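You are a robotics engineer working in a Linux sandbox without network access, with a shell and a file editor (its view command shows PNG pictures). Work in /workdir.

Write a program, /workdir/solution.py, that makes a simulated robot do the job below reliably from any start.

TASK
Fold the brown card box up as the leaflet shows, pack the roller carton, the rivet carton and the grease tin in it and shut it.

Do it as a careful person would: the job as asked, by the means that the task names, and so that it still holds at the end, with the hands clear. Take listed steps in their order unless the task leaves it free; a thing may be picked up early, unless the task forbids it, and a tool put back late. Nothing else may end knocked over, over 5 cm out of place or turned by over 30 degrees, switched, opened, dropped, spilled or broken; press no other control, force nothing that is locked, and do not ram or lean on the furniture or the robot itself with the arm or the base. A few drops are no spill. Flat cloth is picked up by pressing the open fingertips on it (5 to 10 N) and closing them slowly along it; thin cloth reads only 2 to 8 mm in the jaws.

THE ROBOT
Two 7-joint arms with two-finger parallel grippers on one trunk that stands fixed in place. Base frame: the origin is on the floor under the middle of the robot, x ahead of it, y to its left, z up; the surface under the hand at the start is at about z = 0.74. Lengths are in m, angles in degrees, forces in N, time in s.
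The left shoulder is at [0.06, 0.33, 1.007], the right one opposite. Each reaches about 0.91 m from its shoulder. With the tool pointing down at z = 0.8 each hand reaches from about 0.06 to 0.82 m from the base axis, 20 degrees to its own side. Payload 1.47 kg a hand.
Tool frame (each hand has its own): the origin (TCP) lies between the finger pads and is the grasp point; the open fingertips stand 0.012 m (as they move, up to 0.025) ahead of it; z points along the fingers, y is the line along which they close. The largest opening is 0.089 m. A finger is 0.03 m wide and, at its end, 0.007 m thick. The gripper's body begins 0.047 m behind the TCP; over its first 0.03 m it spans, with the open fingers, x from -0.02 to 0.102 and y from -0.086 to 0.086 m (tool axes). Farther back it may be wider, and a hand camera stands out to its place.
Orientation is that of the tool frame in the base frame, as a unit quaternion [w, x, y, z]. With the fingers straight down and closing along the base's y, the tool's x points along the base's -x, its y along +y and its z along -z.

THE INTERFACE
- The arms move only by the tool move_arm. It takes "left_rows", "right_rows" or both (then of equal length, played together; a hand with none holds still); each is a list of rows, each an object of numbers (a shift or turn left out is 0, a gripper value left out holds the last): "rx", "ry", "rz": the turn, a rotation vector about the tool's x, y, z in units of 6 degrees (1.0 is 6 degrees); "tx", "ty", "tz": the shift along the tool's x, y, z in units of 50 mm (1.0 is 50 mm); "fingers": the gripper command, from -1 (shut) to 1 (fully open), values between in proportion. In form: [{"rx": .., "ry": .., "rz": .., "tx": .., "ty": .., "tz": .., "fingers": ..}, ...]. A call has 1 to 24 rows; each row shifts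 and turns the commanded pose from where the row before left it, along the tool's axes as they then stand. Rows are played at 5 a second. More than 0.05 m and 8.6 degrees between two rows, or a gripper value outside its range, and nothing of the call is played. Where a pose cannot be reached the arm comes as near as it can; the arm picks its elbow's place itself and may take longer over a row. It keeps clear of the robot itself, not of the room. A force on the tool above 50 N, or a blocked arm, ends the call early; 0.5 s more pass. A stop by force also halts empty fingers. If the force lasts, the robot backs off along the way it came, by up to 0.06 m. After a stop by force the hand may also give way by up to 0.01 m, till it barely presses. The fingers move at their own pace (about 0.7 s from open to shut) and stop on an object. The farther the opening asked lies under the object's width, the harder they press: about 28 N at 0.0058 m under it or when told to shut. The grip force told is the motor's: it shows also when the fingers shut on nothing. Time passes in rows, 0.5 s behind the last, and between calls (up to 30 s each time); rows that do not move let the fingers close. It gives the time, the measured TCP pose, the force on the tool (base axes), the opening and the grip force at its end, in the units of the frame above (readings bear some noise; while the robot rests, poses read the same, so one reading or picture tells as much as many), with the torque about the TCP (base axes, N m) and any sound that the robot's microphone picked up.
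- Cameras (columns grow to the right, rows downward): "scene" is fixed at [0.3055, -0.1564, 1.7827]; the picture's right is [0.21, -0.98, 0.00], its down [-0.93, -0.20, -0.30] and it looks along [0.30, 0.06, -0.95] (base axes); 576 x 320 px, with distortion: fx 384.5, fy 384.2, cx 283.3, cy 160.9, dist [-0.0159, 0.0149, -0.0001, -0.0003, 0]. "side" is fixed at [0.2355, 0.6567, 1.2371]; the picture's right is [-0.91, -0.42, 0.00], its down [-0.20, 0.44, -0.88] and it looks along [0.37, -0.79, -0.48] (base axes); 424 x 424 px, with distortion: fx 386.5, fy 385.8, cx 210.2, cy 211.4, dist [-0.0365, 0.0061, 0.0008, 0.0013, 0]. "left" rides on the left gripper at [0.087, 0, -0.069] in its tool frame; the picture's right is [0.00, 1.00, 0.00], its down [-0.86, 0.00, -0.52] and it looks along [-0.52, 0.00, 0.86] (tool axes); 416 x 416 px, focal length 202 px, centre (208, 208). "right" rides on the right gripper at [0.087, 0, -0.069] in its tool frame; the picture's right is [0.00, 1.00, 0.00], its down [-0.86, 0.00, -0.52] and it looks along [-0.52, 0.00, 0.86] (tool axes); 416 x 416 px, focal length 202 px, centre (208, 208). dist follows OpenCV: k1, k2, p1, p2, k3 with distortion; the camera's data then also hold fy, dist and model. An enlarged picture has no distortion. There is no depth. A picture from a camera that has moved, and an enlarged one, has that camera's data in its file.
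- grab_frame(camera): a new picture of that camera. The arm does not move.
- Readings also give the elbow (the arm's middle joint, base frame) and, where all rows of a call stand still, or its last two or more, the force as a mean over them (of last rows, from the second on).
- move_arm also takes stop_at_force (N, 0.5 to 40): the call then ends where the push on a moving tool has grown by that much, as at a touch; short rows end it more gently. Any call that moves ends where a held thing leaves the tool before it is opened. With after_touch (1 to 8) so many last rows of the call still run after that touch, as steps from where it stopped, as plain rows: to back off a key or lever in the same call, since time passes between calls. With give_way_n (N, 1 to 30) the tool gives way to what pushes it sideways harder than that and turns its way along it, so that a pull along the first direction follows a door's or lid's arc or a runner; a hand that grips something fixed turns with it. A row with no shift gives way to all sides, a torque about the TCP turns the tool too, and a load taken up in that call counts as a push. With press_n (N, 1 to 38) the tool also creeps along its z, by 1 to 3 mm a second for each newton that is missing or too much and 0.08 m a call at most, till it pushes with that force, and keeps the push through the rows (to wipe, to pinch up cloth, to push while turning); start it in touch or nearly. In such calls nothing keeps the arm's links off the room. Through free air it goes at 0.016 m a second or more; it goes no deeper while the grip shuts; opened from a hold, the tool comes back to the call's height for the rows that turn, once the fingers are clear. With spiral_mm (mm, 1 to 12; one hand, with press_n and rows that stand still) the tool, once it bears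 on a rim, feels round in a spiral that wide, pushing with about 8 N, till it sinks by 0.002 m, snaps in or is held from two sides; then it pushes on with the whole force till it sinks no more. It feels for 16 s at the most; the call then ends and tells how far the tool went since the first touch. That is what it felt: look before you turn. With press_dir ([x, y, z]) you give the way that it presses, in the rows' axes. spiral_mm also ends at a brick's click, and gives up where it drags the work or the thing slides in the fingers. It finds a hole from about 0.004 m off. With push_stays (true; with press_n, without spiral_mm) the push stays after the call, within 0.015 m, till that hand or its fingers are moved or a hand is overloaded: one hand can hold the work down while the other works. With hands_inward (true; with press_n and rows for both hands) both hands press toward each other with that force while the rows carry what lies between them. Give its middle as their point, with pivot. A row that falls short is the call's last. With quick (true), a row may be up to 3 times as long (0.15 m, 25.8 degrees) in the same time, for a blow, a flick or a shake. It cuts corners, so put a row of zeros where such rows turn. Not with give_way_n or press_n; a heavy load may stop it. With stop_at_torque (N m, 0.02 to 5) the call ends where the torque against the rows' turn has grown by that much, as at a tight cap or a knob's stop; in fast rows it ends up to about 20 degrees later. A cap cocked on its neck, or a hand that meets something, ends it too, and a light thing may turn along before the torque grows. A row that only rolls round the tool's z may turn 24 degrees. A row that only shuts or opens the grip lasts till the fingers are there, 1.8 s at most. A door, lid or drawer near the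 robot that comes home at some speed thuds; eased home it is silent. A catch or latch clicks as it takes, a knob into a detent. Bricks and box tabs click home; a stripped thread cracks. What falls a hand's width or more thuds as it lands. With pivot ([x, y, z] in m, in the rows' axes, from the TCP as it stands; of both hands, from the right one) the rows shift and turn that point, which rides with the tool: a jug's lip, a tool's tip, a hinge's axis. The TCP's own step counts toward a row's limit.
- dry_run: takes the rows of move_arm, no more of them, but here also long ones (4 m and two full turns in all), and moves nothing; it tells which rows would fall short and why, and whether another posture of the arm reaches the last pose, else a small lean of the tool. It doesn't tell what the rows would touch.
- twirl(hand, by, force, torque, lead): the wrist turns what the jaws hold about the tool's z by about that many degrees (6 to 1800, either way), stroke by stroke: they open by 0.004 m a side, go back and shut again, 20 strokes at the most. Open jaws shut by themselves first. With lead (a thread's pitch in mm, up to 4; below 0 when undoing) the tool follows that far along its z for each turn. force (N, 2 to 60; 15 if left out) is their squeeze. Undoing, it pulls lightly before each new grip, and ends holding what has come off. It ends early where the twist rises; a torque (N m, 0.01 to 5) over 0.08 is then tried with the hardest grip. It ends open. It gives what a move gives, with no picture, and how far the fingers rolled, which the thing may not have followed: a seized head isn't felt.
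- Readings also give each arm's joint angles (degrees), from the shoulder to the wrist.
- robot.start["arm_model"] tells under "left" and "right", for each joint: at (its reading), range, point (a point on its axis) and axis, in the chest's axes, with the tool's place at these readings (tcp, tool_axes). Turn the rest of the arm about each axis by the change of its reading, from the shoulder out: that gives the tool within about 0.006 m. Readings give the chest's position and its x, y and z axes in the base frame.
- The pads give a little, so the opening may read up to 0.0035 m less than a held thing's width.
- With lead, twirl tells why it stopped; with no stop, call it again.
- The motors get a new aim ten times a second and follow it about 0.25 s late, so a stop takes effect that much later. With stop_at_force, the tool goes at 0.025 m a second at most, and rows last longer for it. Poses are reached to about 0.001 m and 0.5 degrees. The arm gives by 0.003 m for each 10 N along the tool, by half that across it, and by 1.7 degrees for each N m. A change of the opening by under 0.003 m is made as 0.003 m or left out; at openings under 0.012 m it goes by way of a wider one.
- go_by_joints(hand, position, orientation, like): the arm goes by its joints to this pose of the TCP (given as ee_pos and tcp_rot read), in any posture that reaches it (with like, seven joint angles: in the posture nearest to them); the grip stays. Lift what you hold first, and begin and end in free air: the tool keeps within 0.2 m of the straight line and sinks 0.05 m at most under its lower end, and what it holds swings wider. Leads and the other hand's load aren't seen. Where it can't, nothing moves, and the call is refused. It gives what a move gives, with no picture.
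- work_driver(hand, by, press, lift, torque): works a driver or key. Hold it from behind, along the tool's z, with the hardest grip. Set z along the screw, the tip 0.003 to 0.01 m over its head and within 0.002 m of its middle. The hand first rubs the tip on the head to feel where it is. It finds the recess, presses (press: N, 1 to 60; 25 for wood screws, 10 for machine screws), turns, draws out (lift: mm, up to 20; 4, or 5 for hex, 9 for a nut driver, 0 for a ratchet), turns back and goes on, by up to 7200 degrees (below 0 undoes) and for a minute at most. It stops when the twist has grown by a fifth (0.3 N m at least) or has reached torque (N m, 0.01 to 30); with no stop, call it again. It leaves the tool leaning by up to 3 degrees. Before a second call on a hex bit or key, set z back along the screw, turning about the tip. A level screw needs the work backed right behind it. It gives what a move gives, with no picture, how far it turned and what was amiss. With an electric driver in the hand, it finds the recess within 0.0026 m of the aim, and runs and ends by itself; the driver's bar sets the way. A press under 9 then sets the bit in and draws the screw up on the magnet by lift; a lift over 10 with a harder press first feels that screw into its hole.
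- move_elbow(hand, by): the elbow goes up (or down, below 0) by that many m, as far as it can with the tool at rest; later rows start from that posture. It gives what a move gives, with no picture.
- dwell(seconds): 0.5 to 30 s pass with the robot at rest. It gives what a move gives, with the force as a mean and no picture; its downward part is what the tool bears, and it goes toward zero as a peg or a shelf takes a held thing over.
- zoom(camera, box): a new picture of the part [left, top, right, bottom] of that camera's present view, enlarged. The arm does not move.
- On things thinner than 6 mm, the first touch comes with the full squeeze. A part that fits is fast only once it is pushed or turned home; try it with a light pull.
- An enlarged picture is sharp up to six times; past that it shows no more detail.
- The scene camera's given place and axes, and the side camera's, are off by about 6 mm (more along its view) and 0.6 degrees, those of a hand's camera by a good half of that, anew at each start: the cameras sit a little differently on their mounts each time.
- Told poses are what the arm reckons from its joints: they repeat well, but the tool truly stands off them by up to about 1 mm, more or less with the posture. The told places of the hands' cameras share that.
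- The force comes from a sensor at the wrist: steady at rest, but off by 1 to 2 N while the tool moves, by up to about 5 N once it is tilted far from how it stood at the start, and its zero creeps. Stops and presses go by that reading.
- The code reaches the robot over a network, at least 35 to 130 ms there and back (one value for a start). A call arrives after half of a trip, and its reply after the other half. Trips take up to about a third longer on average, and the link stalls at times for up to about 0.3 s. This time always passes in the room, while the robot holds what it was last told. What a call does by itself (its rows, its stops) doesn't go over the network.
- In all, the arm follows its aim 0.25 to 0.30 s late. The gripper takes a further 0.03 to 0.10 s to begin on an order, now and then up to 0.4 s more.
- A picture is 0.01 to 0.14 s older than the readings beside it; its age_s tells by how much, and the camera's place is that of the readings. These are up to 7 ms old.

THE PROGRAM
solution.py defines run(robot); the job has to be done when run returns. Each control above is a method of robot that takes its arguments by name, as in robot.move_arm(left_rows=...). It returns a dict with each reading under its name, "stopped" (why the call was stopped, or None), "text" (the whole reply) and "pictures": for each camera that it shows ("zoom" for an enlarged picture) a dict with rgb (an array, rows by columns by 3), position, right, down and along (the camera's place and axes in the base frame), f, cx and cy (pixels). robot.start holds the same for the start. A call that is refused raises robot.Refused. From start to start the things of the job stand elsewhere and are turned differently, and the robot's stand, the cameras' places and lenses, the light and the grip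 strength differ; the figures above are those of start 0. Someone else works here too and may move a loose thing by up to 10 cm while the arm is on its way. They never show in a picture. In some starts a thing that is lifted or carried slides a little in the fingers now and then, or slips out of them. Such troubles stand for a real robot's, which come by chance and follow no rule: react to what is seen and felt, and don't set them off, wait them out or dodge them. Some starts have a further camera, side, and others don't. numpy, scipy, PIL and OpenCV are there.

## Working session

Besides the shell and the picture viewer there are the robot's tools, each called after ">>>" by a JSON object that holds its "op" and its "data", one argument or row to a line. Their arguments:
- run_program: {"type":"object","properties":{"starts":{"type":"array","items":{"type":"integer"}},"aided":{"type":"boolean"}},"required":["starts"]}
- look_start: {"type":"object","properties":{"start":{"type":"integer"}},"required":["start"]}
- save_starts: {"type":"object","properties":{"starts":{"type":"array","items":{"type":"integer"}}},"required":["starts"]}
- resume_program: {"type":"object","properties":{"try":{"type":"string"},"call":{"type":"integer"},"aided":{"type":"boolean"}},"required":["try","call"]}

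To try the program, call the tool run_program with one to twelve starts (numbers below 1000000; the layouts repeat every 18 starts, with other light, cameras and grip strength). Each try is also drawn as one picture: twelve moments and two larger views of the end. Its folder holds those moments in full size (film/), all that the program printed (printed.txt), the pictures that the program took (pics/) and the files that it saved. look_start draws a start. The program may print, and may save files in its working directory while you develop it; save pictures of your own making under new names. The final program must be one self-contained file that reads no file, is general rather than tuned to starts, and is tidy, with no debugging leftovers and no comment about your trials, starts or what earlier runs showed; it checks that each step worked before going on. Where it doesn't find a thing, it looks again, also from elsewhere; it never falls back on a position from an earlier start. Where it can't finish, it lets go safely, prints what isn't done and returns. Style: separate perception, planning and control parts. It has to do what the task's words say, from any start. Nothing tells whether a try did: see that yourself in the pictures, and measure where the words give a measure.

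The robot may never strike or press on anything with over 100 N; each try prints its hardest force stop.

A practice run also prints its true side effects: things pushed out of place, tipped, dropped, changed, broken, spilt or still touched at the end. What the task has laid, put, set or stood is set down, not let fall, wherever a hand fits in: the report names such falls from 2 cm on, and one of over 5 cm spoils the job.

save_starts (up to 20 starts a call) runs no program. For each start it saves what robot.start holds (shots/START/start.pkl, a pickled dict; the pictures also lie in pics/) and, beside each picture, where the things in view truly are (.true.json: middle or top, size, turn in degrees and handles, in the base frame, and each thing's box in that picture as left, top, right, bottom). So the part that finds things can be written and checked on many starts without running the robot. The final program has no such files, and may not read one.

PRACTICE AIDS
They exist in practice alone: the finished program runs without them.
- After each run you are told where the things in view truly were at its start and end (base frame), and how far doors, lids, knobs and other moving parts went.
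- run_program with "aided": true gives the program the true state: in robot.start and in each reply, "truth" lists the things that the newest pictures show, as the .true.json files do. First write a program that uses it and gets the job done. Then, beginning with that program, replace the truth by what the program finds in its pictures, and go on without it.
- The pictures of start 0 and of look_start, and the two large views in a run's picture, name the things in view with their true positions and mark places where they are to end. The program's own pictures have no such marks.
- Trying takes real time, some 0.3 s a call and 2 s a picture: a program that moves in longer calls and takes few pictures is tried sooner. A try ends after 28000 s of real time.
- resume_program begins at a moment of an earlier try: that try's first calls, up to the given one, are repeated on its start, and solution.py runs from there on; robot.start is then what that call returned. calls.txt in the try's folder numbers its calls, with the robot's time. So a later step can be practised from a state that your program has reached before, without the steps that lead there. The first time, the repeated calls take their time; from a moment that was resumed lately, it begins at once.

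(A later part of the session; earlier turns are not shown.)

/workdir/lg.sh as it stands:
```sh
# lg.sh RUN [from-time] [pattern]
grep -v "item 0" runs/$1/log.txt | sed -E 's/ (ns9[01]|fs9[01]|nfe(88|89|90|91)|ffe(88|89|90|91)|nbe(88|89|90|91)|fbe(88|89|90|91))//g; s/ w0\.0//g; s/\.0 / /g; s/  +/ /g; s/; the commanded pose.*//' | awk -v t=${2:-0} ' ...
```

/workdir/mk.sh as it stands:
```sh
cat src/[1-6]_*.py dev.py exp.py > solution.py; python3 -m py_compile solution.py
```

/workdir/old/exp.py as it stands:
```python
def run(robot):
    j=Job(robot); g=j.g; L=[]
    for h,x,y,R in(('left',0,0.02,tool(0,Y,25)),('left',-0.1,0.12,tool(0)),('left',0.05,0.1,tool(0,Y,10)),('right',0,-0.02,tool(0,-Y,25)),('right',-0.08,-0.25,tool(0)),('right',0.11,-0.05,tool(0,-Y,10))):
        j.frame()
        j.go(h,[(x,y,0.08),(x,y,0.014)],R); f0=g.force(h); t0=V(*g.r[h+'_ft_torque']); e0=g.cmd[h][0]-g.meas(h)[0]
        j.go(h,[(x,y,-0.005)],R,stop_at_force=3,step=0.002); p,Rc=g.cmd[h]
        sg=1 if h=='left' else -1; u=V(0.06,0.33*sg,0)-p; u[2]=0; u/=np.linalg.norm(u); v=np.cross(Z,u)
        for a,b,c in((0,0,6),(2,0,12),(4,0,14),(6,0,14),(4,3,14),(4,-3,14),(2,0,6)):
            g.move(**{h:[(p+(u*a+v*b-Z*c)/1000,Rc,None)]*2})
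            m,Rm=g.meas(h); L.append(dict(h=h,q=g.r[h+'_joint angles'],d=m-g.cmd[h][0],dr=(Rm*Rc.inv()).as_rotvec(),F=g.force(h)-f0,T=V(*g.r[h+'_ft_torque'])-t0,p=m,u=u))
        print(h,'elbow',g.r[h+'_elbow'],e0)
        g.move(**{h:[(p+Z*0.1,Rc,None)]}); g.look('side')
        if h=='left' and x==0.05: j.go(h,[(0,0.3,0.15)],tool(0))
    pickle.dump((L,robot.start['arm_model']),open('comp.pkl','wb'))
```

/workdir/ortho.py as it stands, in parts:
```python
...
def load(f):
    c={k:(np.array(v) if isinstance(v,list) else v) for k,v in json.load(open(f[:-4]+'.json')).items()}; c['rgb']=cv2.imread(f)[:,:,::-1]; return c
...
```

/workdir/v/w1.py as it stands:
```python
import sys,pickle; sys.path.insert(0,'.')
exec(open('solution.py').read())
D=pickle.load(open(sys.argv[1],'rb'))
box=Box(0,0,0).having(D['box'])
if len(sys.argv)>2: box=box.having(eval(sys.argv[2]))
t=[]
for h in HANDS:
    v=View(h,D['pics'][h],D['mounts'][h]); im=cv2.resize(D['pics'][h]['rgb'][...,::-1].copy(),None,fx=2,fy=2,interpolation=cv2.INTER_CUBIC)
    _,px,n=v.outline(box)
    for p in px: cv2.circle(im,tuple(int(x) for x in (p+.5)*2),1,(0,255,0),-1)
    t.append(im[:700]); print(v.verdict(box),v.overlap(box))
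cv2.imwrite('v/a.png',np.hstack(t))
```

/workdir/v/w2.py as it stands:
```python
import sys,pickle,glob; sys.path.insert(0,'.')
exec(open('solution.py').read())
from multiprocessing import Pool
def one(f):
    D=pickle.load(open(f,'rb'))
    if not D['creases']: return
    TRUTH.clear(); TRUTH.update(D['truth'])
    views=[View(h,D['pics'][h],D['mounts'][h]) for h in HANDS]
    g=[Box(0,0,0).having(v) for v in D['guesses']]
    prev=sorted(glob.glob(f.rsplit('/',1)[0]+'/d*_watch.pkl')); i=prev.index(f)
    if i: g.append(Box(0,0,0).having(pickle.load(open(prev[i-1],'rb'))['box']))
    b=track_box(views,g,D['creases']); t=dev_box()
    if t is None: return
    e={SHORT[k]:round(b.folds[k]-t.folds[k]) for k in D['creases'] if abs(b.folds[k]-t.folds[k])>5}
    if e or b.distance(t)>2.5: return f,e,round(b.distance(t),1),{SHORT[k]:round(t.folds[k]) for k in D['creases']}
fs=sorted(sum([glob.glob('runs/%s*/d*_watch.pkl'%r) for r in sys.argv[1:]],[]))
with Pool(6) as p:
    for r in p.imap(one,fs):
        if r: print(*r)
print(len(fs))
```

View /workdir/v/a.png

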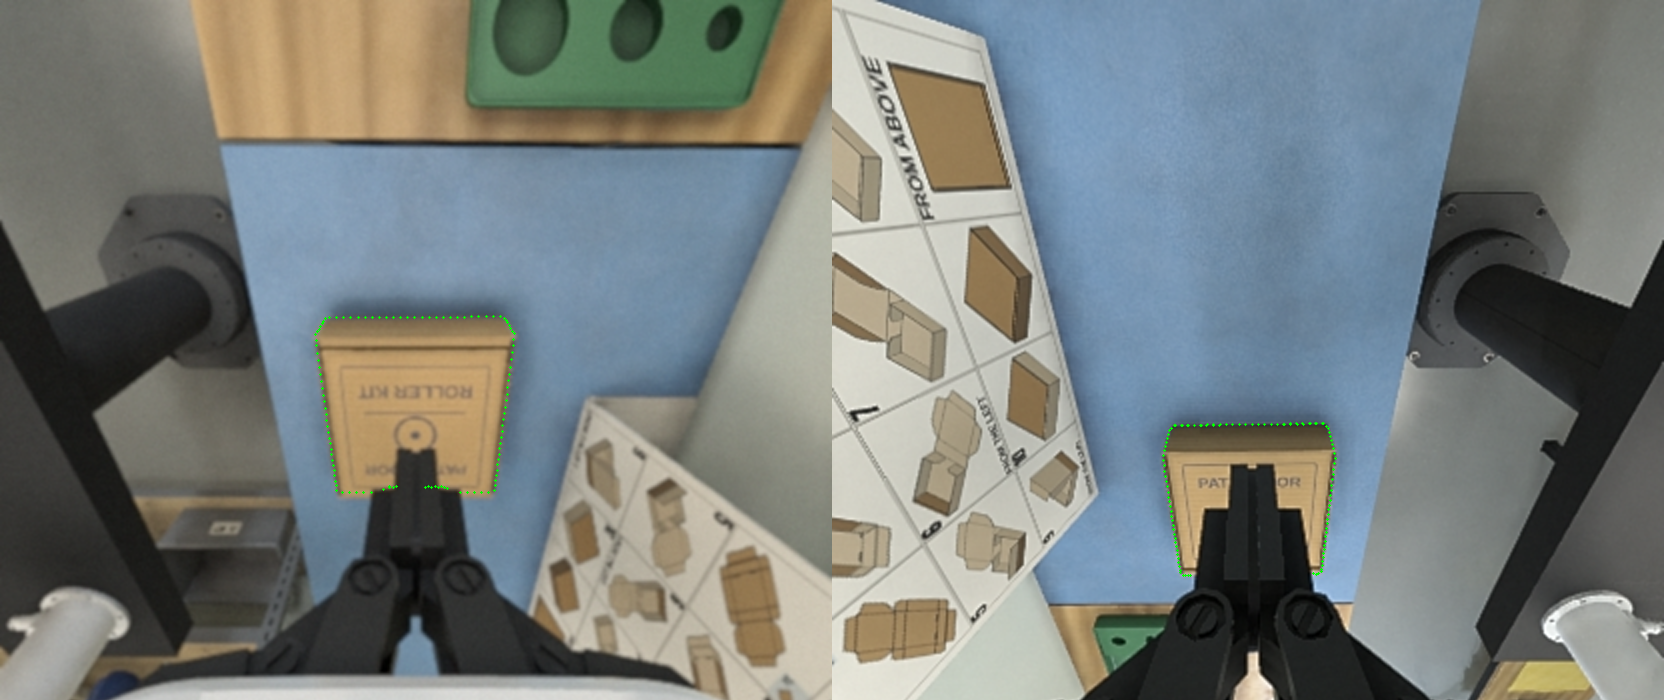

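```bash
cd /workdir
sh mk.sh
```

```text
(no output)
```

>>> {"op": "run_program", "data": {
  "starts": [200,201,202,203,204,205],
  "aided": false
}}

```text
start 200: the program ran to its end; ended at 1010 s after 582 calls; force stops 0; side effects: none; picture: runs/054_start200/film.png
truly, at the start (base frame, m): brown card box middle [0.586, -0.012, 0.741], turned 162.0 degrees; roller carton middle [0.554, 0.317, 0.75], turned -94.0 degrees; brown card box inside top [0.586, -0.014, 0.743], turned 162.0 degrees; rivet carton middle [0.711, 0.253, 0.748], turned -131.0 degrees; grease tin middle [0.554, -0.423, 0.748], turned 154.0 degrees; brown card box right front ear middle [0.514, 0.134, 0.741], turned to -0.0 degrees (shut 90.0, open 0.0); brown card box right lid wing middle [0.417, -0.204, 0.741], turned to 0.0 degrees (shut 90.0, open 0.0); brown card box right back ear middle [0.443, -0.09, 0.741], turned to 0.0 degrees (shut 90.0, open 0.0); brown card box right side middle [0.479, 0.022, 0.741], turned to 0.0 degrees (shut 90.0, open 0.0); brown card box lid middle [0.516, -0.232, 0.741], turned to 0.0 degrees (shut 90.0, open 0.0); brown card box back wall middle [0.55, -0.125, 0.741], turned to -0.0 degrees (shut 90.0, open 0.0); brown card box wall top middle [0.631, 0.129, 0.741], turned to -0.0 degrees (shut 90.0, open 0.0); brown card box inner wall middle [0.64, 0.157, 0.741], turned to -0.0 degrees (shut 90.0, open 0.0); brown card box front wall middle [0.622, 0.101, 0.741], turned to -0.0 degrees (shut 90.0, open 0.0); brown card box lid flap middle [0.483, -0.336, 0.741], turned to 0.0 degrees (shut 90.0, open 0.0); brown card box left lid wing middle [0.613, -0.267, 0.741], turned to 0.0 degrees (shut 90.0, open 0.0)
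truly, at the end (base frame, m): brown card box middle [0.532, 0.004, 0.741], turned 179.0 degrees; roller carton middle [0.529, -0.041, 0.753], turned 178.0 degrees; brown card box inside top [0.532, 0.002, 0.743], turned 179.0 degrees; rivet carton middle [0.494, 0.038, 0.751], turned 179.0 degrees; grease tin middle [0.574, 0.03, 0.751], turned 152.0 degrees; brown card box wall top middle [0.533, 0.092, 0.795], turned to 84.7 degrees (shut 90.0, open 0.0); brown card box front wall middle [0.533, 0.096, 0.768], turned to 89.5 degrees (shut 90.0, open 0.0); brown card box inner wall middle [0.533, 0.088, 0.769], turned to 94.5 degrees (shut 90.0, open 0.0); brown card box lid flap middle [0.533, 0.085, 0.766], turned to 88.0 degrees (shut 90.0, open 0.0); brown card box right front ear middle [0.476, 0.093, 0.768], turned to 89.6 degrees (shut 90.0, open 0.0); brown card box left front ear middle [0.591, 0.091, 0.768], turned to 89.6 degrees (shut 90.0, open 0.0); brown card box lid middle [0.531, -0.001, 0.791], turned to 92.2 degrees (shut 90.0, open 0.0); brown card box right lid wing middle [0.452, 0.003, 0.77], turned to 96.9 degrees (shut 90.0, open 0.0); brown card box left lid wing middle [0.611, 0.0, 0.77], turned to 97.8 degrees (shut 90.0, open 0.0); brown card box right side middle [0.445, 0.006, 0.768], turned to 89.5 degrees (shut 90.0, open 0.0); brown card box left side middle [0.618, 0.002, 0.768], turned to 89.5 degrees (shut 90.0, open 0.0)
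truly, parts that move: brown card box right front ear turns from 90 (shut) to 0 (open) degrees: -0 at the start, -32.6 to 152.4 on the way, 89.6 at the end; brown card box right lid wing turns from 90 (shut) to 0 (open) degrees: 0 at the start, -0.3 to 161.7 on the way, 96.9 at the end; brown card box right back ear turns from 90 (shut) to 0 (open) degrees: 0 at the start, -32.5 to 151.7 on the way, 88.8 at the end; brown card box right side turns from 90 (shut) to 0 (open) degrees: 0 at the start, -0.2 to 147.9 on the way, 89.5 at the end; brown card box lid turns from 90 (shut) to 0 (open) degrees: 0 at the start, -0.7 to 92.2 on the way, 92.2 at the end; brown card box back wall turns from 90 (shut) to 0 (open) degrees: -0 at the start, -0.1 to 90.5 on the way, 90.5 at the end; brown card box wall top turns from 90 (shut) to 0 (open) degrees: -0 at the start, -0 to 152.8 on the way, 84.7 at the end; brown card box inner wall turns from 90 (shut) to 0 (open) degrees: -0 at the start, -1 to 106.2 on the way, 94.5 at the end
The box is folded, packed and shut.

start 201: the program ran to its end; ended at 1054 s after 603 calls; force stops 0; side effects: none; picture: runs/054_start201/film.png
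truly, at the start (base frame, m): brown card box middle [0.653, 0.03, 0.741], turned 164.0 degrees; roller carton middle [0.587, 0.374, 0.75], turned -108.0 degrees; brown card box inside top [0.653, 0.028, 0.743], turned 164.0 degrees; rivet carton middle [0.758, 0.27, 0.748], turned 171.0 degrees; grease tin middle [0.597, -0.39, 0.748], turned 170.0 degrees; brown card box right lid wing middle [0.49, -0.168, 0.741], turned to 0.0 degrees (shut 90.0, open 0.0); brown card box right back ear middle [0.512, -0.053, 0.741], turned to 0.0 degrees (shut 90.0, open 0.0); brown card box lid middle [0.59, -0.193, 0.741], turned to 0.0 degrees (shut 90.0, open 0.0); brown card box right front ear middle [0.577, 0.174, 0.741], turned to -0.0 degrees (shut 90.0, open 0.0); brown card box back wall middle [0.621, -0.084, 0.741], turned to -0.0 degrees (shut 90.0, open 0.0); brown card box right side middle [0.544, 0.061, 0.741], turned to 0.0 degrees (shut 90.0, open 0.0); brown card box lid flap middle [0.561, -0.297, 0.741], turned to 0.0 degrees (shut 90.0, open 0.0); brown card box left lid wing middle [0.688, -0.224, 0.741], turned to 0.0 degrees (shut 90.0, open 0.0); brown card box front wall middle [0.685, 0.144, 0.741], turned to -0.0 degrees (shut 90.0, open 0.0); brown card box wall top middle [0.694, 0.172, 0.741], turned to -0.0 degrees (shut 90.0, open 0.0); brown card box inner wall middle [0.702, 0.201, 0.741], turned to -0.0 degrees (shut 90.0, open 0.0)
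truly, at the end (base frame, m): brown card box middle [0.59, 0.033, 0.741], turned -180.0 degrees; roller carton middle [0.59, -0.013, 0.753], turned 180.0 degrees; brown card box inside top [0.59, 0.032, 0.743], turned -180.0 degrees; rivet carton middle [0.555, 0.065, 0.751], turned -180.0 degrees; grease tin middle [0.632, 0.062, 0.751], turned 169.0 degrees; brown card box wall top middle [0.59, 0.122, 0.795], turned to 85.9 degrees (shut 90.0, open 0.0); brown card box front wall middle [0.59, 0.125, 0.768], turned to 89.5 degrees (shut 90.0, open 0.0); brown card box inner wall middle [0.59, 0.118, 0.769], turned to 93.3 degrees (shut 90.0, open 0.0); brown card box lid flap middle [0.59, 0.114, 0.766], turned to 87.6 degrees (shut 90.0, open 0.0); brown card box left front ear middle [0.648, 0.122, 0.768], turned to 89.6 degrees (shut 90.0, open 0.0); brown card box right front ear middle [0.533, 0.121, 0.768], turned to 89.6 degrees (shut 90.0, open 0.0); brown card box lid middle [0.59, 0.028, 0.791], turned to 92.6 degrees (shut 90.0, open 0.0); brown card box left lid wing middle [0.67, 0.031, 0.77], turned to 97.7 degrees (shut 90.0, open 0.0); brown card box right lid wing middle [0.51, 0.03, 0.77], turned to 95.2 degrees (shut 90.0, open 0.0); brown card box left side middle [0.677, 0.034, 0.768], turned to 89.5 degrees (shut 90.0, open 0.0); brown card box back wall middle [0.591, -0.058, 0.768], turned to 89.6 degrees (shut 90.0, open 0.0)
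truly, parts that move: brown card box right lid wing turns from 90 (shut) to 0 (open) degrees: 0 at the start, -3.8 to 160.4 on the way, 95.2 at the end; brown card box right back ear turns from 90 (shut) to 0 (open) degrees: 0 at the start, -27.4 to 153 on the way, 88.9 at the end; brown card box lid turns from 90 (shut) to 0 (open) degrees: 0 at the start, -0.7 to 92.6 on the way, 92.6 at the end; brown card box right front ear turns from 90 (shut) to 0 (open) degrees: -0 at the start, -27.5 to 150.7 on the way, 89.6 at the end; brown card box back wall turns from 90 (shut) to 0 (open) degrees: -0 at the start, -0.2 to 90.5 on the way, 89.6 at the end; brown card box right side turns from 90 (shut) to 0 (open) degrees: 0 at the start, -3.8 to 146.1 on the way, 89.5 at the end; brown card box lid flap turns from 90 (shut) to 0 (open) degrees: 0 at the start, 0 to 131.1 on the way, 87.6 at the end; brown card box left lid wing turns from 90 (shut) to 0 (open) degrees: 0 at the start, 0 to 163.2 on the way, 97.7 at the end
pack the rivet carton: it slipped out of the fingers
The box is folded, packed and shut.

start 202: the program ran to its end; ended at 1010 s after 588 calls; force stops 0; side effects: none; picture: runs/054_start202/film.png
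truly, at the start (base frame, m): brown card box middle [0.616, 0.008, 0.741], turned 167.0 degrees; roller carton middle [0.711, 0.331, 0.75], turned -157.0 degrees; brown card box inside top [0.615, 0.006, 0.743], turned 167.0 degrees; rivet carton middle [0.557, 0.284, 0.748], turned 154.0 degrees; grease tin middle [0.635, -0.375, 0.748], turned 122.0 degrees; brown card box right lid wing middle [0.464, -0.199, 0.741], turned to 0.0 degrees (shut 90.0, open 0.0); brown card box right front ear middle [0.531, 0.147, 0.741], turned to -0.0 degrees (shut 90.0, open 0.0); brown card box right back ear middle [0.48, -0.082, 0.741], turned to 0.0 degrees (shut 90.0, open 0.0); brown card box lid middle [0.565, -0.218, 0.741], turned to 0.0 degrees (shut 90.0, open 0.0); brown card box back wall middle [0.59, -0.108, 0.741], turned to -0.0 degrees (shut 90.0, open 0.0); brown card box right side middle [0.505, 0.032, 0.741], turned to -0.0 degrees (shut 90.0, open 0.0); brown card box lid flap middle [0.541, -0.324, 0.741], turned to 0.0 degrees (shut 90.0, open 0.0); brown card box wall top middle [0.648, 0.152, 0.741], turned to -0.0 degrees (shut 90.0, open 0.0); brown card box inner wall middle [0.655, 0.181, 0.741], turned to -0.0 degrees (shut 90.0, open 0.0); brown card box front wall middle [0.642, 0.123, 0.741], turned to -0.0 degrees (shut 90.0, open 0.0); brown card box left lid wing middle [0.665, -0.244, 0.741], turned to 0.0 degrees (shut 90.0, open 0.0)
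truly, at the end (base frame, m): brown card box middle [0.59, 0.042, 0.741], turned -180.0 degrees; roller carton middle [0.592, -0.005, 0.753], turned -180.0 degrees; brown card box inside top [0.59, 0.04, 0.743], turned -180.0 degrees; rivet carton middle [0.554, 0.073, 0.751], turned -179.0 degrees; grease tin middle [0.629, 0.069, 0.751], turned 122.0 degrees; brown card box wall top middle [0.59, 0.131, 0.795], turned to 83.6 degrees (shut 90.0, open 0.0); brown card box lid flap middle [0.59, 0.122, 0.772], turned to 87.2 degrees (shut 90.0, open 0.0); brown card box front wall middle [0.59, 0.134, 0.768], turned to 89.5 degrees (shut 90.0, open 0.0); brown card box inner wall middle [0.59, 0.127, 0.769], turned to 95.6 degrees (shut 90.0, open 0.0); brown card box lid middle [0.59, 0.035, 0.794], turned to 92.6 degrees (shut 90.0, open 0.0); brown card box left front ear middle [0.647, 0.131, 0.768], turned to 89.6 degrees (shut 90.0, open 0.0); brown card box right front ear middle [0.532, 0.13, 0.768], turned to 89.6 degrees (shut 90.0, open 0.0); brown card box left lid wing middle [0.67, 0.039, 0.774], turned to 97.6 degrees (shut 90.0, open 0.0); brown card box right lid wing middle [0.51, 0.038, 0.773], turned to 95.4 degrees (shut 90.0, open 0.0); brown card box back wall middle [0.591, -0.051, 0.768], turned to 87.7 degrees (shut 90.0, open 0.0); brown card box left side middle [0.677, 0.043, 0.768], turned to 89.8 degrees (shut 90.0, open 0.0)
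truly, parts that move: brown card box right lid wing turns from 90 (shut) to 0 (open) degrees: 0 at the start, -5.2 to 159.3 on the way, 95.4 at the end; brown card box right front ear turns from 90 (shut) to 0 (open) degrees: -0 at the start, -29.1 to 153.4 on the way, 89.6 at the end; brown card box right back ear turns from 90 (shut) to 0 (open) degrees: 0 at the start, -29.1 to 152.6 on the way, 89.3 at the end; brown card box lid turns from 90 (shut) to 0 (open) degrees: 0 at the start, -0.7 to 92.6 on the way, 92.6 at the end; brown card box back wall turns from 90 (shut) to 0 (open) degrees: -0 at the start, -0.2 to 87.7 on the way, 87.7 at the end; brown card box right side turns from 90 (shut) to 0 (open) degrees: -0 at the start, -2.6 to 147.1 on the way, 89.9 at the end; brown card box lid flap turns from 90 (shut) to 0 (open) degrees: 0 at the start, 0 to 130.5 on the way, 87.2 at the end; brown card box wall top turns from 90 (shut) to 0 (open) degrees: -0 at the start, -0 to 153.6 on the way, 83.6 at the end
The box is folded, packed and shut.

start 203: the program ran to its end; ended at 963 s after 562 calls; force stops 0; side effects: none; picture: runs/054_start203/film.png
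truly, at the start (base frame, m): brown card box middle [0.597, 0.117, 0.741], turned -174.0 degrees; roller carton middle [0.753, 0.33, 0.75], turned -77.0 degrees; brown card box inside top [0.598, 0.115, 0.743], turned -174.0 degrees; rivet carton middle [0.657, 0.366, 0.748], turned -15.0 degrees; grease tin middle [0.74, -0.352, 0.748], turned -153.0 degrees; brown card box right front ear middle [0.473, 0.222, 0.741], turned to -0.0 degrees (shut 90.0, open 0.0); brown card box inner wall middle [0.579, 0.294, 0.741], turned to -0.0 degrees (shut 90.0, open 0.0); brown card box wall top middle [0.582, 0.264, 0.741], turned to -0.0 degrees (shut 90.0, open 0.0); brown card box front wall middle [0.585, 0.235, 0.741], turned to -0.0 degrees (shut 90.0, open 0.0); brown card box right side middle [0.485, 0.105, 0.741], turned to 0.0 degrees (shut 90.0, open 0.0); brown card box right back ear middle [0.498, -0.012, 0.741], turned to 0.0 degrees (shut 90.0, open 0.0); brown card box right lid wing middle [0.52, -0.127, 0.741], turned to 0.0 degrees (shut 90.0, open 0.0); brown card box left front ear middle [0.697, 0.246, 0.741], turned to -0.0 degrees (shut 90.0, open 0.0); brown card box back wall middle [0.61, 0.0, 0.741], turned to -0.0 degrees (shut 90.0, open 0.0); brown card box left side middle [0.71, 0.129, 0.741], turned to 0.0 degrees (shut 90.0, open 0.0); brown card box lid middle [0.622, -0.113, 0.741], turned to 0.0 degrees (shut 90.0, open 0.0)
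truly, at the end (base frame, m): brown card box middle [0.535, 0.016, 0.741], turned 180.0 degrees; roller carton middle [0.536, -0.031, 0.753], turned 0.0 degrees; brown card box inside top [0.535, 0.014, 0.743], turned 180.0 degrees; rivet carton middle [0.499, 0.048, 0.751], turned 0.0 degrees; grease tin middle [0.575, 0.042, 0.751], turned -153.0 degrees; brown card box wall top middle [0.535, 0.104, 0.795], turned to 83.5 degrees (shut 90.0, open 0.0); brown card box lid flap middle [0.535, 0.096, 0.775], turned to 88.1 degrees (shut 90.0, open 0.0); brown card box front wall middle [0.535, 0.107, 0.768], turned to 89.5 degrees (shut 90.0, open 0.0); brown card box inner wall middle [0.535, 0.1, 0.769], turned to 95.7 degrees (shut 90.0, open 0.0); brown card box lid middle [0.535, 0.008, 0.796], turned to 91.5 degrees (shut 90.0, open 0.0); brown card box left front ear middle [0.593, 0.104, 0.768], turned to 89.6 degrees (shut 90.0, open 0.0); brown card box right front ear middle [0.478, 0.104, 0.768], turned to 89.6 degrees (shut 90.0, open 0.0); brown card box left lid wing middle [0.615, 0.012, 0.775], turned to 96.9 degrees (shut 90.0, open 0.0); brown card box right lid wing middle [0.455, 0.012, 0.775], turned to 95.3 degrees (shut 90.0, open 0.0); brown card box left side middle [0.622, 0.015, 0.768], turned to 89.4 degrees (shut 90.0, open 0.0); brown card box right side middle [0.448, 0.016, 0.768], turned to 89.4 degrees (shut 90.0, open 0.0)
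truly, parts that move: brown card box right front ear turns from 90 (shut) to 0 (open) degrees: -0 at the start, -27.9 to 151.5 on the way, 89.6 at the end; brown card box inner wall turns from 90 (shut) to 0 (open) degrees: -0 at the start, -1 to 107.6 on the way, 95.7 at the end; brown card box wall top turns from 90 (shut) to 0 (open) degrees: -0 at the start, -0 to 153.4 on the way, 83.5 at the end; brown card box front wall turns from 90 (shut) to 0 (open) degrees: -0 at the start, -0.1 to 89.9 on the way, 89.5 at the end; brown card box right side turns from 90 (shut) to 0 (open) degrees: 0 at the start, -0.3 to 146.5 on the way, 89.4 at the end; brown card box right back ear turns from 90 (shut) to 0 (open) degrees: 0 at the start, -27.9 to 152.8 on the way, 87.5 at the end; brown card box right lid wing turns from 90 (shut) to 0 (open) degrees: 0 at the start, -0.2 to 159.2 on the way, 95.3 at the end; brown card box left front ear turns from 90 (shut) to 0 (open) degrees: -0 at the start, -40.2 to 153.6 on the way, 89.6 at the end
The box is folded, packed and shut.

start 204: the program ran to its end; ended at 994 s after 591 calls; force stops 0; side effects: none; picture: runs/054_start204/film.png
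truly, at the start (base frame, m): brown card box middle [0.522, 0.143, 0.741], turned 160.0 degrees; roller carton middle [0.455, 0.441, 0.75], turned -111.0 degrees; brown card box inside top [0.522, 0.141, 0.743], turned 160.0 degrees; rivet carton middle [0.564, 0.414, 0.748], turned -178.0 degrees; grease tin middle [0.668, -0.229, 0.748], turned -26.0 degrees; brown card box right lid wing middle [0.346, -0.043, 0.741], turned to 0.0 degrees (shut 90.0, open 0.0); brown card box lid middle [0.444, -0.075, 0.741], turned to 0.0 degrees (shut 90.0, open 0.0); brown card box right back ear middle [0.376, 0.071, 0.741], turned to 0.0 degrees (shut 90.0, open 0.0); brown card box right front ear middle [0.456, 0.292, 0.741], turned to -0.0 degrees (shut 90.0, open 0.0); brown card box back wall middle [0.482, 0.032, 0.741], turned to -0.0 degrees (shut 90.0, open 0.0); brown card box lid flap middle [0.407, -0.177, 0.741], turned to 0.0 degrees (shut 90.0, open 0.0); brown card box inner wall middle [0.582, 0.31, 0.741], turned to -0.0 degrees (shut 90.0, open 0.0); brown card box left lid wing middle [0.539, -0.113, 0.741], turned to 0.0 degrees (shut 90.0, open 0.0); brown card box wall top middle [0.572, 0.282, 0.741], turned to -0.0 degrees (shut 90.0, open 0.0); brown card box front wall middle [0.562, 0.254, 0.741], turned to -0.0 degrees (shut 90.0, open 0.0); brown card box left back ear middle [0.589, -0.006, 0.741], turned to 0.0 degrees (shut 90.0, open 0.0)
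truly, at the end (base frame, m): brown card box middle [0.485, 0.108, 0.741], turned 179.0 degrees; roller carton middle [0.483, 0.062, 0.753], turned 179.0 degrees; brown card box inside top [0.485, 0.107, 0.743], turned 179.0 degrees; rivet carton middle [0.45, 0.141, 0.751], turned 179.0 degrees; grease tin middle [0.528, 0.135, 0.751], turned -27.0 degrees; brown card box wall top middle [0.487, 0.197, 0.795], turned to 84.0 degrees (shut 90.0, open 0.0); brown card box front wall middle [0.487, 0.2, 0.768], turned to 89.5 degrees (shut 90.0, open 0.0); brown card box inner wall middle [0.487, 0.193, 0.769], turned to 95.1 degrees (shut 90.0, open 0.0); brown card box lid flap middle [0.487, 0.188, 0.769], turned to 86.5 degrees (shut 90.0, open 0.0); brown card box right front ear middle [0.43, 0.198, 0.768], turned to 89.6 degrees (shut 90.0, open 0.0); brown card box lid middle [0.485, 0.101, 0.793], turned to 93.3 degrees (shut 90.0, open 0.0); brown card box left front ear middle [0.545, 0.195, 0.768], turned to 89.6 degrees (shut 90.0, open 0.0); brown card box right lid wing middle [0.405, 0.106, 0.772], turned to 95.0 degrees (shut 90.0, open 0.0); brown card box left lid wing middle [0.565, 0.103, 0.772], turned to 96.9 degrees (shut 90.0, open 0.0); brown card box right side middle [0.399, 0.11, 0.768], turned to 89.9 degrees (shut 90.0, open 0.0); brown card box back wall middle [0.483, 0.016, 0.768], turned to 87.7 degrees (shut 90.0, open 0.0)
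truly, parts that move: brown card box right lid wing turns from 90 (shut) to 0 (open) degrees: 0 at the start, -0.2 to 159.7 on the way, 95 at the end; brown card box lid turns from 90 (shut) to 0 (open) degrees: 0 at the start, -0.7 to 93.3 on the way, 93.3 at the end; brown card box right back ear turns from 90 (shut) to 0 (open) degrees: 0 at the start, -41.3 to 152.2 on the way, 89.2 at the end; brown card box right front ear turns from 90 (shut) to 0 (open) degrees: -0 at the start, -41.3 to 152.9 on the way, 89.6 at the end; brown card box back wall turns from 90 (shut) to 0 (open) degrees: -0 at the start, -0.1 to 90.5 on the way, 87.7 at the end; brown card box lid flap turns from 90 (shut) to 0 (open) degrees: 0 at the start, 0 to 131.8 on the way, 86.5 at the end; brown card box inner wall turns from 90 (shut) to 0 (open) degrees: -0 at the start, -1.1 to 105.9 on the way, 95.1 at the end; brown card box left lid wing turns from 90 (shut) to 0 (open) degrees: 0 at the start, 0 to 161.8 on the way, 96.9 at the end
fold the flap: the finger slipped off the edge
The box is folded, packed and shut.

start 205: the program ran to its end; ended at 1010 s after 588 calls; force stops 0; side effects: none; picture: runs/054_start205/film.png
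truly, at the start (base frame, m): brown card box middle [0.548, -0.013, 0.741], turned 169.0 degrees; roller carton middle [0.545, 0.273, 0.75], turned 78.0 degrees; brown card box inside top [0.548, -0.015, 0.743], turned 169.0 degrees; rivet carton middle [0.694, 0.266, 0.748], turned -127.0 degrees; grease tin middle [0.457, -0.44, 0.748], turned 136.0 degrees; brown card box right front ear middle [0.459, 0.124, 0.741], turned to -0.0 degrees (shut 90.0, open 0.0); brown card box right lid wing middle [0.403, -0.224, 0.741], turned to 0.0 degrees (shut 90.0, open 0.0); brown card box inner wall middle [0.582, 0.161, 0.741], turned to -0.0 degrees (shut 90.0, open 0.0); brown card box wall top middle [0.576, 0.132, 0.741], turned to -0.0 degrees (shut 90.0, open 0.0); brown card box lid middle [0.505, -0.24, 0.741], turned to 0.0 degrees (shut 90.0, open 0.0); brown card box right back ear middle [0.415, -0.107, 0.741], turned to 0.0 degrees (shut 90.0, open 0.0); brown card box front wall middle [0.571, 0.103, 0.741], turned to -0.0 degrees (shut 90.0, open 0.0); brown card box right side middle [0.437, 0.008, 0.741], turned to 0.0 degrees (shut 90.0, open 0.0); brown card box back wall middle [0.526, -0.129, 0.741], turned to -0.0 degrees (shut 90.0, open 0.0); brown card box lid flap middle [0.484, -0.347, 0.741], turned to 0.0 degrees (shut 90.0, open 0.0); brown card box left lid wing middle [0.605, -0.263, 0.741], turned to 0.0 degrees (shut 90.0, open 0.0)
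truly, at the end (base frame, m): brown card box middle [0.491, -0.012, 0.741], turned 179.0 degrees; roller carton middle [0.487, -0.056, 0.753], turned -2.0 degrees; brown card box inside top [0.491, -0.014, 0.743], turned 179.0 degrees; rivet carton middle [0.455, 0.021, 0.751], turned 178.0 degrees; grease tin middle [0.531, 0.013, 0.751], turned 135.0 degrees; brown card box wall top middle [0.493, 0.076, 0.795], turned to 83.7 degrees (shut 90.0, open 0.0); brown card box lid flap middle [0.493, 0.068, 0.772], turned to 87.2 degrees (shut 90.0, open 0.0); brown card box front wall middle [0.494, 0.08, 0.768], turned to 89.5 degrees (shut 90.0, open 0.0); brown card box inner wall middle [0.493, 0.073, 0.769], turned to 95.4 degrees (shut 90.0, open 0.0); brown card box right front ear middle [0.436, 0.078, 0.768], turned to 89.6 degrees (shut 90.0, open 0.0); brown card box lid middle [0.491, -0.019, 0.794], turned to 92.6 degrees (shut 90.0, open 0.0); brown card box left front ear middle [0.551, 0.075, 0.768], turned to 89.6 degrees (shut 90.0, open 0.0); brown card box right lid wing middle [0.411, -0.014, 0.773], turned to 95.2 degrees (shut 90.0, open 0.0); brown card box left lid wing middle [0.571, -0.018, 0.773], turned to 97.5 degrees (shut 90.0, open 0.0); brown card box right side middle [0.405, -0.01, 0.768], turned to 89.8 degrees (shut 90.0, open 0.0); brown card box back wall middle [0.489, -0.105, 0.768], turned to 87.7 degrees (shut 90.0, open 0.0)
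truly, parts that move: brown card box right front ear turns from 90 (shut) to 0 (open) degrees: -0 at the start, -38.8 to 149.9 on the way, 89.6 at the end; brown card box right lid wing turns from 90 (shut) to 0 (open) degrees: 0 at the start, -0.1 to 160.2 on the way, 95.2 at the end; brown card box inner wall turns from 90 (shut) to 0 (open) degrees: -0 at the start, -1 to 107.8 on the way, 95.4 at the end; brown card box wall top turns from 90 (shut) to 0 (open) degrees: -0 at the start, -0 to 152.2 on the way, 83.7 at the end; brown card box lid turns from 90 (shut) to 0 (open) degrees: 0 at the start, -0.7 to 92.6 on the way, 92.6 at the end; brown card box right back ear turns from 90 (shut) to 0 (open) degrees: 0 at the start, -38.7 to 153.7 on the way, 89.9 at the end; brown card box front wall turns from 90 (shut) to 0 (open) degrees: -0 at the start, -0.1 to 90 on the way, 89.5 at the end; brown card box right side turns from 90 (shut) to 0 (open) degrees: 0 at the start, -0.1 to 149.4 on the way, 89.8 at the end
The box is folded, packed and shut.
```

View /workdir/runs/054_start201/film.png

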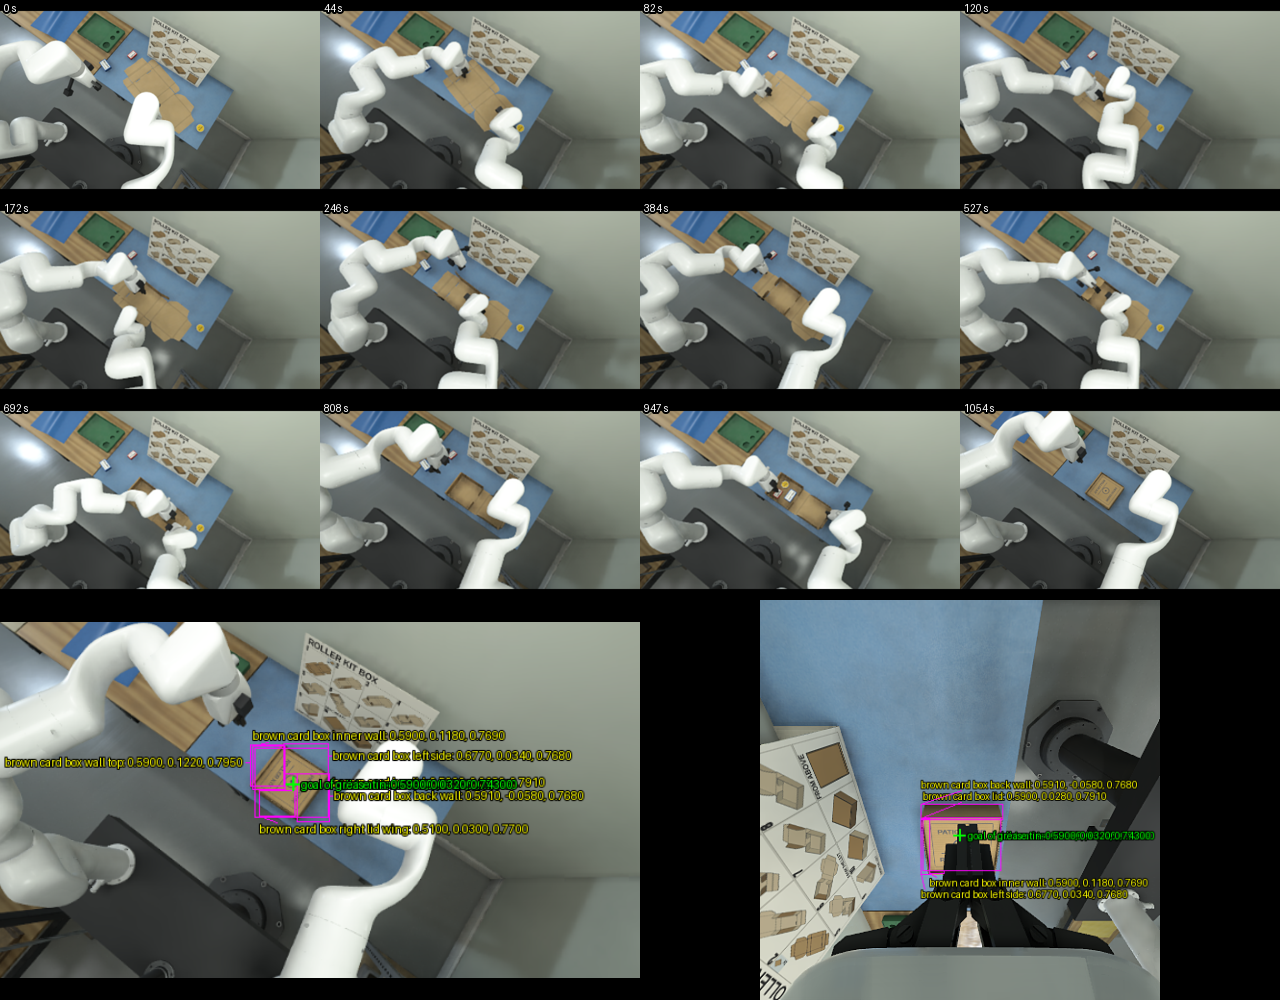

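```bash
cd /workdir; sh lg.sh 054_start204 0 | awk '/==== fold the flap/{f=1} /==== pack/{f=0} f'; grep -A14 -m1 "==== pack the rivet" runs/054_start201/log.txt | cut -c1-150; grep -h -A8 "==== fold the flap" runs/054_start20[0235]/log.txt | grep -E "lift|pre"| cut -c1-120
```

```text
666.9 ==== fold the flap
place 59 None None []
 touch right True z -0.1 want 0
 touch left True z 3.4 want 3
685 hold l [ 0.6 -199.7 6.5] F[-2.3 8.3 27.6] T 
688.3 pre r [ -0.3 -367.9 0.1] F[ -0.6 -13.6 7.9] l [ 0.6 -199.8 6.5] F[-2.1 8.2 27.7] T 
691.7 lift20 r [ -0.3 -365.6 12.3] F[ 1.8 -14.4 0.6] l [ 0.5 -199.7 6.4] F[-2.2 8.4 27.6] T 
694.7 lift38 r [ -1.7 -315.5 11.7] F[0.5 0. 0. ] l [ 0.6 -199.8 6.5] F[-1.8 7.9 27.1] T 
TROUBLE the finger slipped off the edge
704.3 WATCH 54 485.4 109.4 y-1.2 fw90 wt84 iw96 flap3 nw96 fwg98 [275. 0.] 
704.3 ==== fold the flap
place 58 None None []
 touch right True z -0.1 want 0
 touch left True z 3.4 want 3
724.8 hold l [ 0. -200.9 6.3] F[-2.2 8.4 27.9] T 
728.1 pre r [ -1.6 -369.2 0.4] F[ -0.2 -15.1 6.5] l [ 0. -200.9 6.3] F[-1.9 8.8 27.8] T 
731.5 lift20 r [ -1.8 -365.3 13.1] F[ 1. -14.6 2.7] l [ 0.1 -200.9 6.3] F[-2.1 8.9 27.9] T 
734.5 lift38 r [ -1.7 -356. 27.8] F[ -0.9 -11.5 7. ] l [ 0.1 -201. 6.3] F[-2. 8.8 28.1] T 
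736.7 lift50 r [ -1.8 -345.8 35.2] F[-2.8 -9.6 10.7] l [ 0.1 -200.9 6.3] F[-1.8 8.6 27.6] T 
744.9 swept r [ 0.2 -306.4 25.3] F[-0.6 -2.2 0.9] T 
761.4 held r [ -0.3 -305.3 24.7] F[ 0. -1.9 0.7] T 
772.6 WATCH 59 485.1 107.8 y-1.3 ns92 fw89 wt84 iw96 flap79 nw96 fwg98 [262. 0.] 
839.0 ==== pack the rivet carton
place 23.0 None None []
grip rivet carton left [-10.   40.   20.5]
      item 0 1.74 60 [759.3 268.8 170. ]
852.9 grip l [169.6 234.9   7.1] F[ 0.4 -0.   0.3] w40.0 T 
   >> 856.1 stopped in row 13 (left hand): the held thing left the tool; the commanded pose is now the measured one stopped in row 13 (left hand): the
TROUBLE it slipped out of the fingers
863.5 WATCH 61 590.9 33.2 y0.3 ns90 fs90 nfe91 ffe91 nbe88 fbe89 fw88 wt84 iw96 flap78 nw96 fwg98 [381.   2.] 
      item 0 1.26 80 [590.2 -12.8   0. ]
      item 0 1.87 60 [700.9 230.2 172. ]
      item 0 0.00 50 None
      item 0 0.74 50 [ 651.3 -272.2    0. ]
863.5 ==== pack the rivet carton
place 22.0 None None []
grip rivet carton left [-8.  40.  32.3]
738.3  pre r [  -0.8 -369.     0.2] F[  0.3 -13.6   4.9] w0.0 l [   0.8 -199.6    7.2] F[-1.7  8.4 26.6] w0.0 T 
741.8  lift20 r [  -1.2 -366.3   14.1] F[  2.  -14.1   0.2] w0.0 l [   0.8 -199.6    7.1] F[-1.8  8.7 26.6] w0.0 T 
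744.8  lift38 r [  -1.1 -358.2   28. ] F[ -0.9 -13.4   5.8] w0.0 l [   0.8 -199.6    7.1] F[-1.5  8.6 26.7] w0.0 T 
747.1  lift50 r [  -1.1 -350.1   35.7] F[ -1.9 -12.2   9.6] w0.0 l [   0.7 -199.6    7.1] F[-0.6  9.1 26.2] w0.0 T 
711.7  pre r [  -1.2 -368.1   -0. ] F[ -0.5 -12.9   5.1] w0.0 l [  -0.1 -202.     6.8] F[-1.3  8.9 26.9] w0.0 T 
715.1  lift20 r [  -1.3 -365.4   13.3] F[  0.8 -14.1   1.1] w0.0 l [  -0.1 -202.     6.8] F[-1.6  9.3 27. ] w0.0 T 
718.3  lift38 r [  -1.4 -356.9   27.9] F[ -2.4 -13.7   6.6] w0.0 l [  -0.1 -201.9    6.8] F[-1.5  9.2 26.8] w0.0 T 
720.5  lift50 r [  -1.1 -348.5   35.7] F[ -3.  -11.4  10.3] w0.0 l [   0.  -201.8    6.8] F[-1.2  8.9 26.5] w0.0 T 
692.3  pre r [  -0.8 -367.8   -0.1] F[  0.  -13.2   5.4] w0.0 l [   0.3 -199.7    8.2] F[-2.6  8.9 27. ] w0.0 T 
695.7  lift20 r [  -0.7 -365.1   13.6] F[  1.9 -14.1   1.4] w0.0 l [   0.4 -199.7    8.2] F[-2.7  9.1 27.1] w0.0 T 
698.7  lift38 r [  -0.6 -357.2   27.5] F[ -0.4 -13.    6.7] w0.0 l [   0.4 -199.6    8.2] F[-2.4  8.9 26.7] w0.0 T 
700.9  lift50 r [  -0.7 -348.7   35.6] F[ -1.7 -10.6   9.3] w0.0 l [   0.4 -199.6    8.2] F[-2.3  8.6 26.6] w0.0 T 
737.1  pre r [  -1.7 -368.1   -0.1] F[ -0.3 -13.1   5.2] w0.0 l [  -0.6 -201.9    7.2] F[-1.6  7.7 26.3] w0.0 T 
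740.5  lift20 r [  -1.8 -365.3   13.7] F[  0.7 -15.2   1.4] w0.0 l [  -0.6 -201.9    7.2] F[-1.8  8.2 26.5] w0.0 T 
743.6  lift38 r [  -1.6 -356.7   28.5] F[ -0.8 -12.6   6.5] w0.0 l [  -0.5 -201.9    7.2] F[-1.6  8.1 26.4] w0.0 T 
745.8  lift50 r [  -1.7 -349.    35.9] F[ -2.3 -10.7   9.3] w0.0 l [  -0.6 -201.9    7.1] F[-1.4  9.  26.6] w0.0 T 
```

```bash
cd /workdir; for f in $(grep -l "slipped out" runs/0[45]*/log.txt); do echo $f; grep -B3 "slipped out" $f | grep -v "item 0" | cut -c1-110; done; python3 - <<'E'
import pickle,glob
D=pickle.load(open(sorted(glob.glob('runs/053_start47/d*_watch.pkl'))[-1],'rb'))
print(D['truth']['grease tin'],D['truth']['rivet carton'])
E
ls runs/054_start201/state_*
```

```text
runs/044_start0/log.txt
817.1 grip l [-36.2 268.2   3.6] F[-0.  -0.3  0. ] w50.0 T 520.0 -14.0 y1.0 ns90 nfe90 ffe90 nbe89 fw90 wt85 i
   >> 818.7 stopped in row 5 (left hand): the held thing left the tool; the commanded pose is now the measured
TROUBLE it slipped out of the fingers
runs/047_start11/log.txt
905.1 grip l [ 87.3 187.    3.5] F[ 0.2 -0.3 -0.2] w40.0 T 573.0 30.0 y0.0 fs89 nfe90 ffe90 fw90 wt86 iw94 fla
   >> 906.8 stopped in row 5 (left hand): the held thing left the tool; the commanded pose is now the measured
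TROUBLE it slipped out of the fingers
runs/050_start21/log.txt
811.1 grip l [ -9.9 345.6   4.9] F[ 0.1 -0.4  0.2] w50.8 T 594.0 28.0 y0.0 nfe90 ffe90 nbe89 fw90 wt84 iw95 fl
   >> 816.0 stopped in row 23 (left hand): the held thing left the tool; the commanded pose is now the measure
TROUBLE it slipped out of the fingers
runs/052_start34/log.txt
778.8 grip l [-42.1 319.9   3.5] F[ 0.1 -0.1  0. ] w50.5 T 539.0 63.0 y1.0 nfe90 ffe90 nbe90 fw90 wt85 iw94 fl
   >> 782.9 stopped in row 18 (left hand): the held thing left the tool; the commanded pose is now the measure
TROUBLE it slipped out of the fingers
runs/054_start201/log.txt
852.9 grip l [169.6 234.9   7.1] F[ 0.4 -0.   0.3] w40.0 T 
   >> 856.1 stopped in row 13 (left hand): the held thing left the tool; the commanded pose is now the measure
TROUBLE it slipped out of the fingers
{'name': 'grease tin', 'centre': [0.626, 0.006, 0.751], 'size': [0.05, 0.05, 0.017], 'yaw': 16.0, 'tilt': 0, 'foot_top_z': [0.743, 0.76]} {'name': 'rivet carton', 'centre': [0.546, 0.007, 0.751], 'size': [0.06, 0.04, 0.017], 'yaw': -178.0, 'tilt': 0, 'foot_top_z': [0.743, 0.76]}
runs/054_start201/state_0024.pkl
runs/054_start201/state_0158.pkl
runs/054_start201/state_0229.pkl
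runs/054_start201/state_0293.pkl
runs/054_start201/state_0375.pkl
runs/054_start201/state_0451.pkl
runs/054_start201/state_0501.pkl
runs/054_start201/state_0561.pkl
runs/054_start201/state_0632.pkl
runs/054_start201/state_0704.pkl
runs/054_start201/state_0776.pkl
runs/054_start201/state_0839.pkl
runs/054_start201/state_0863.pkl
runs/054_start201/state_0895.pkl
runs/054_start201/state_0933.pkl
runs/054_start201/state_0983.pkl
```

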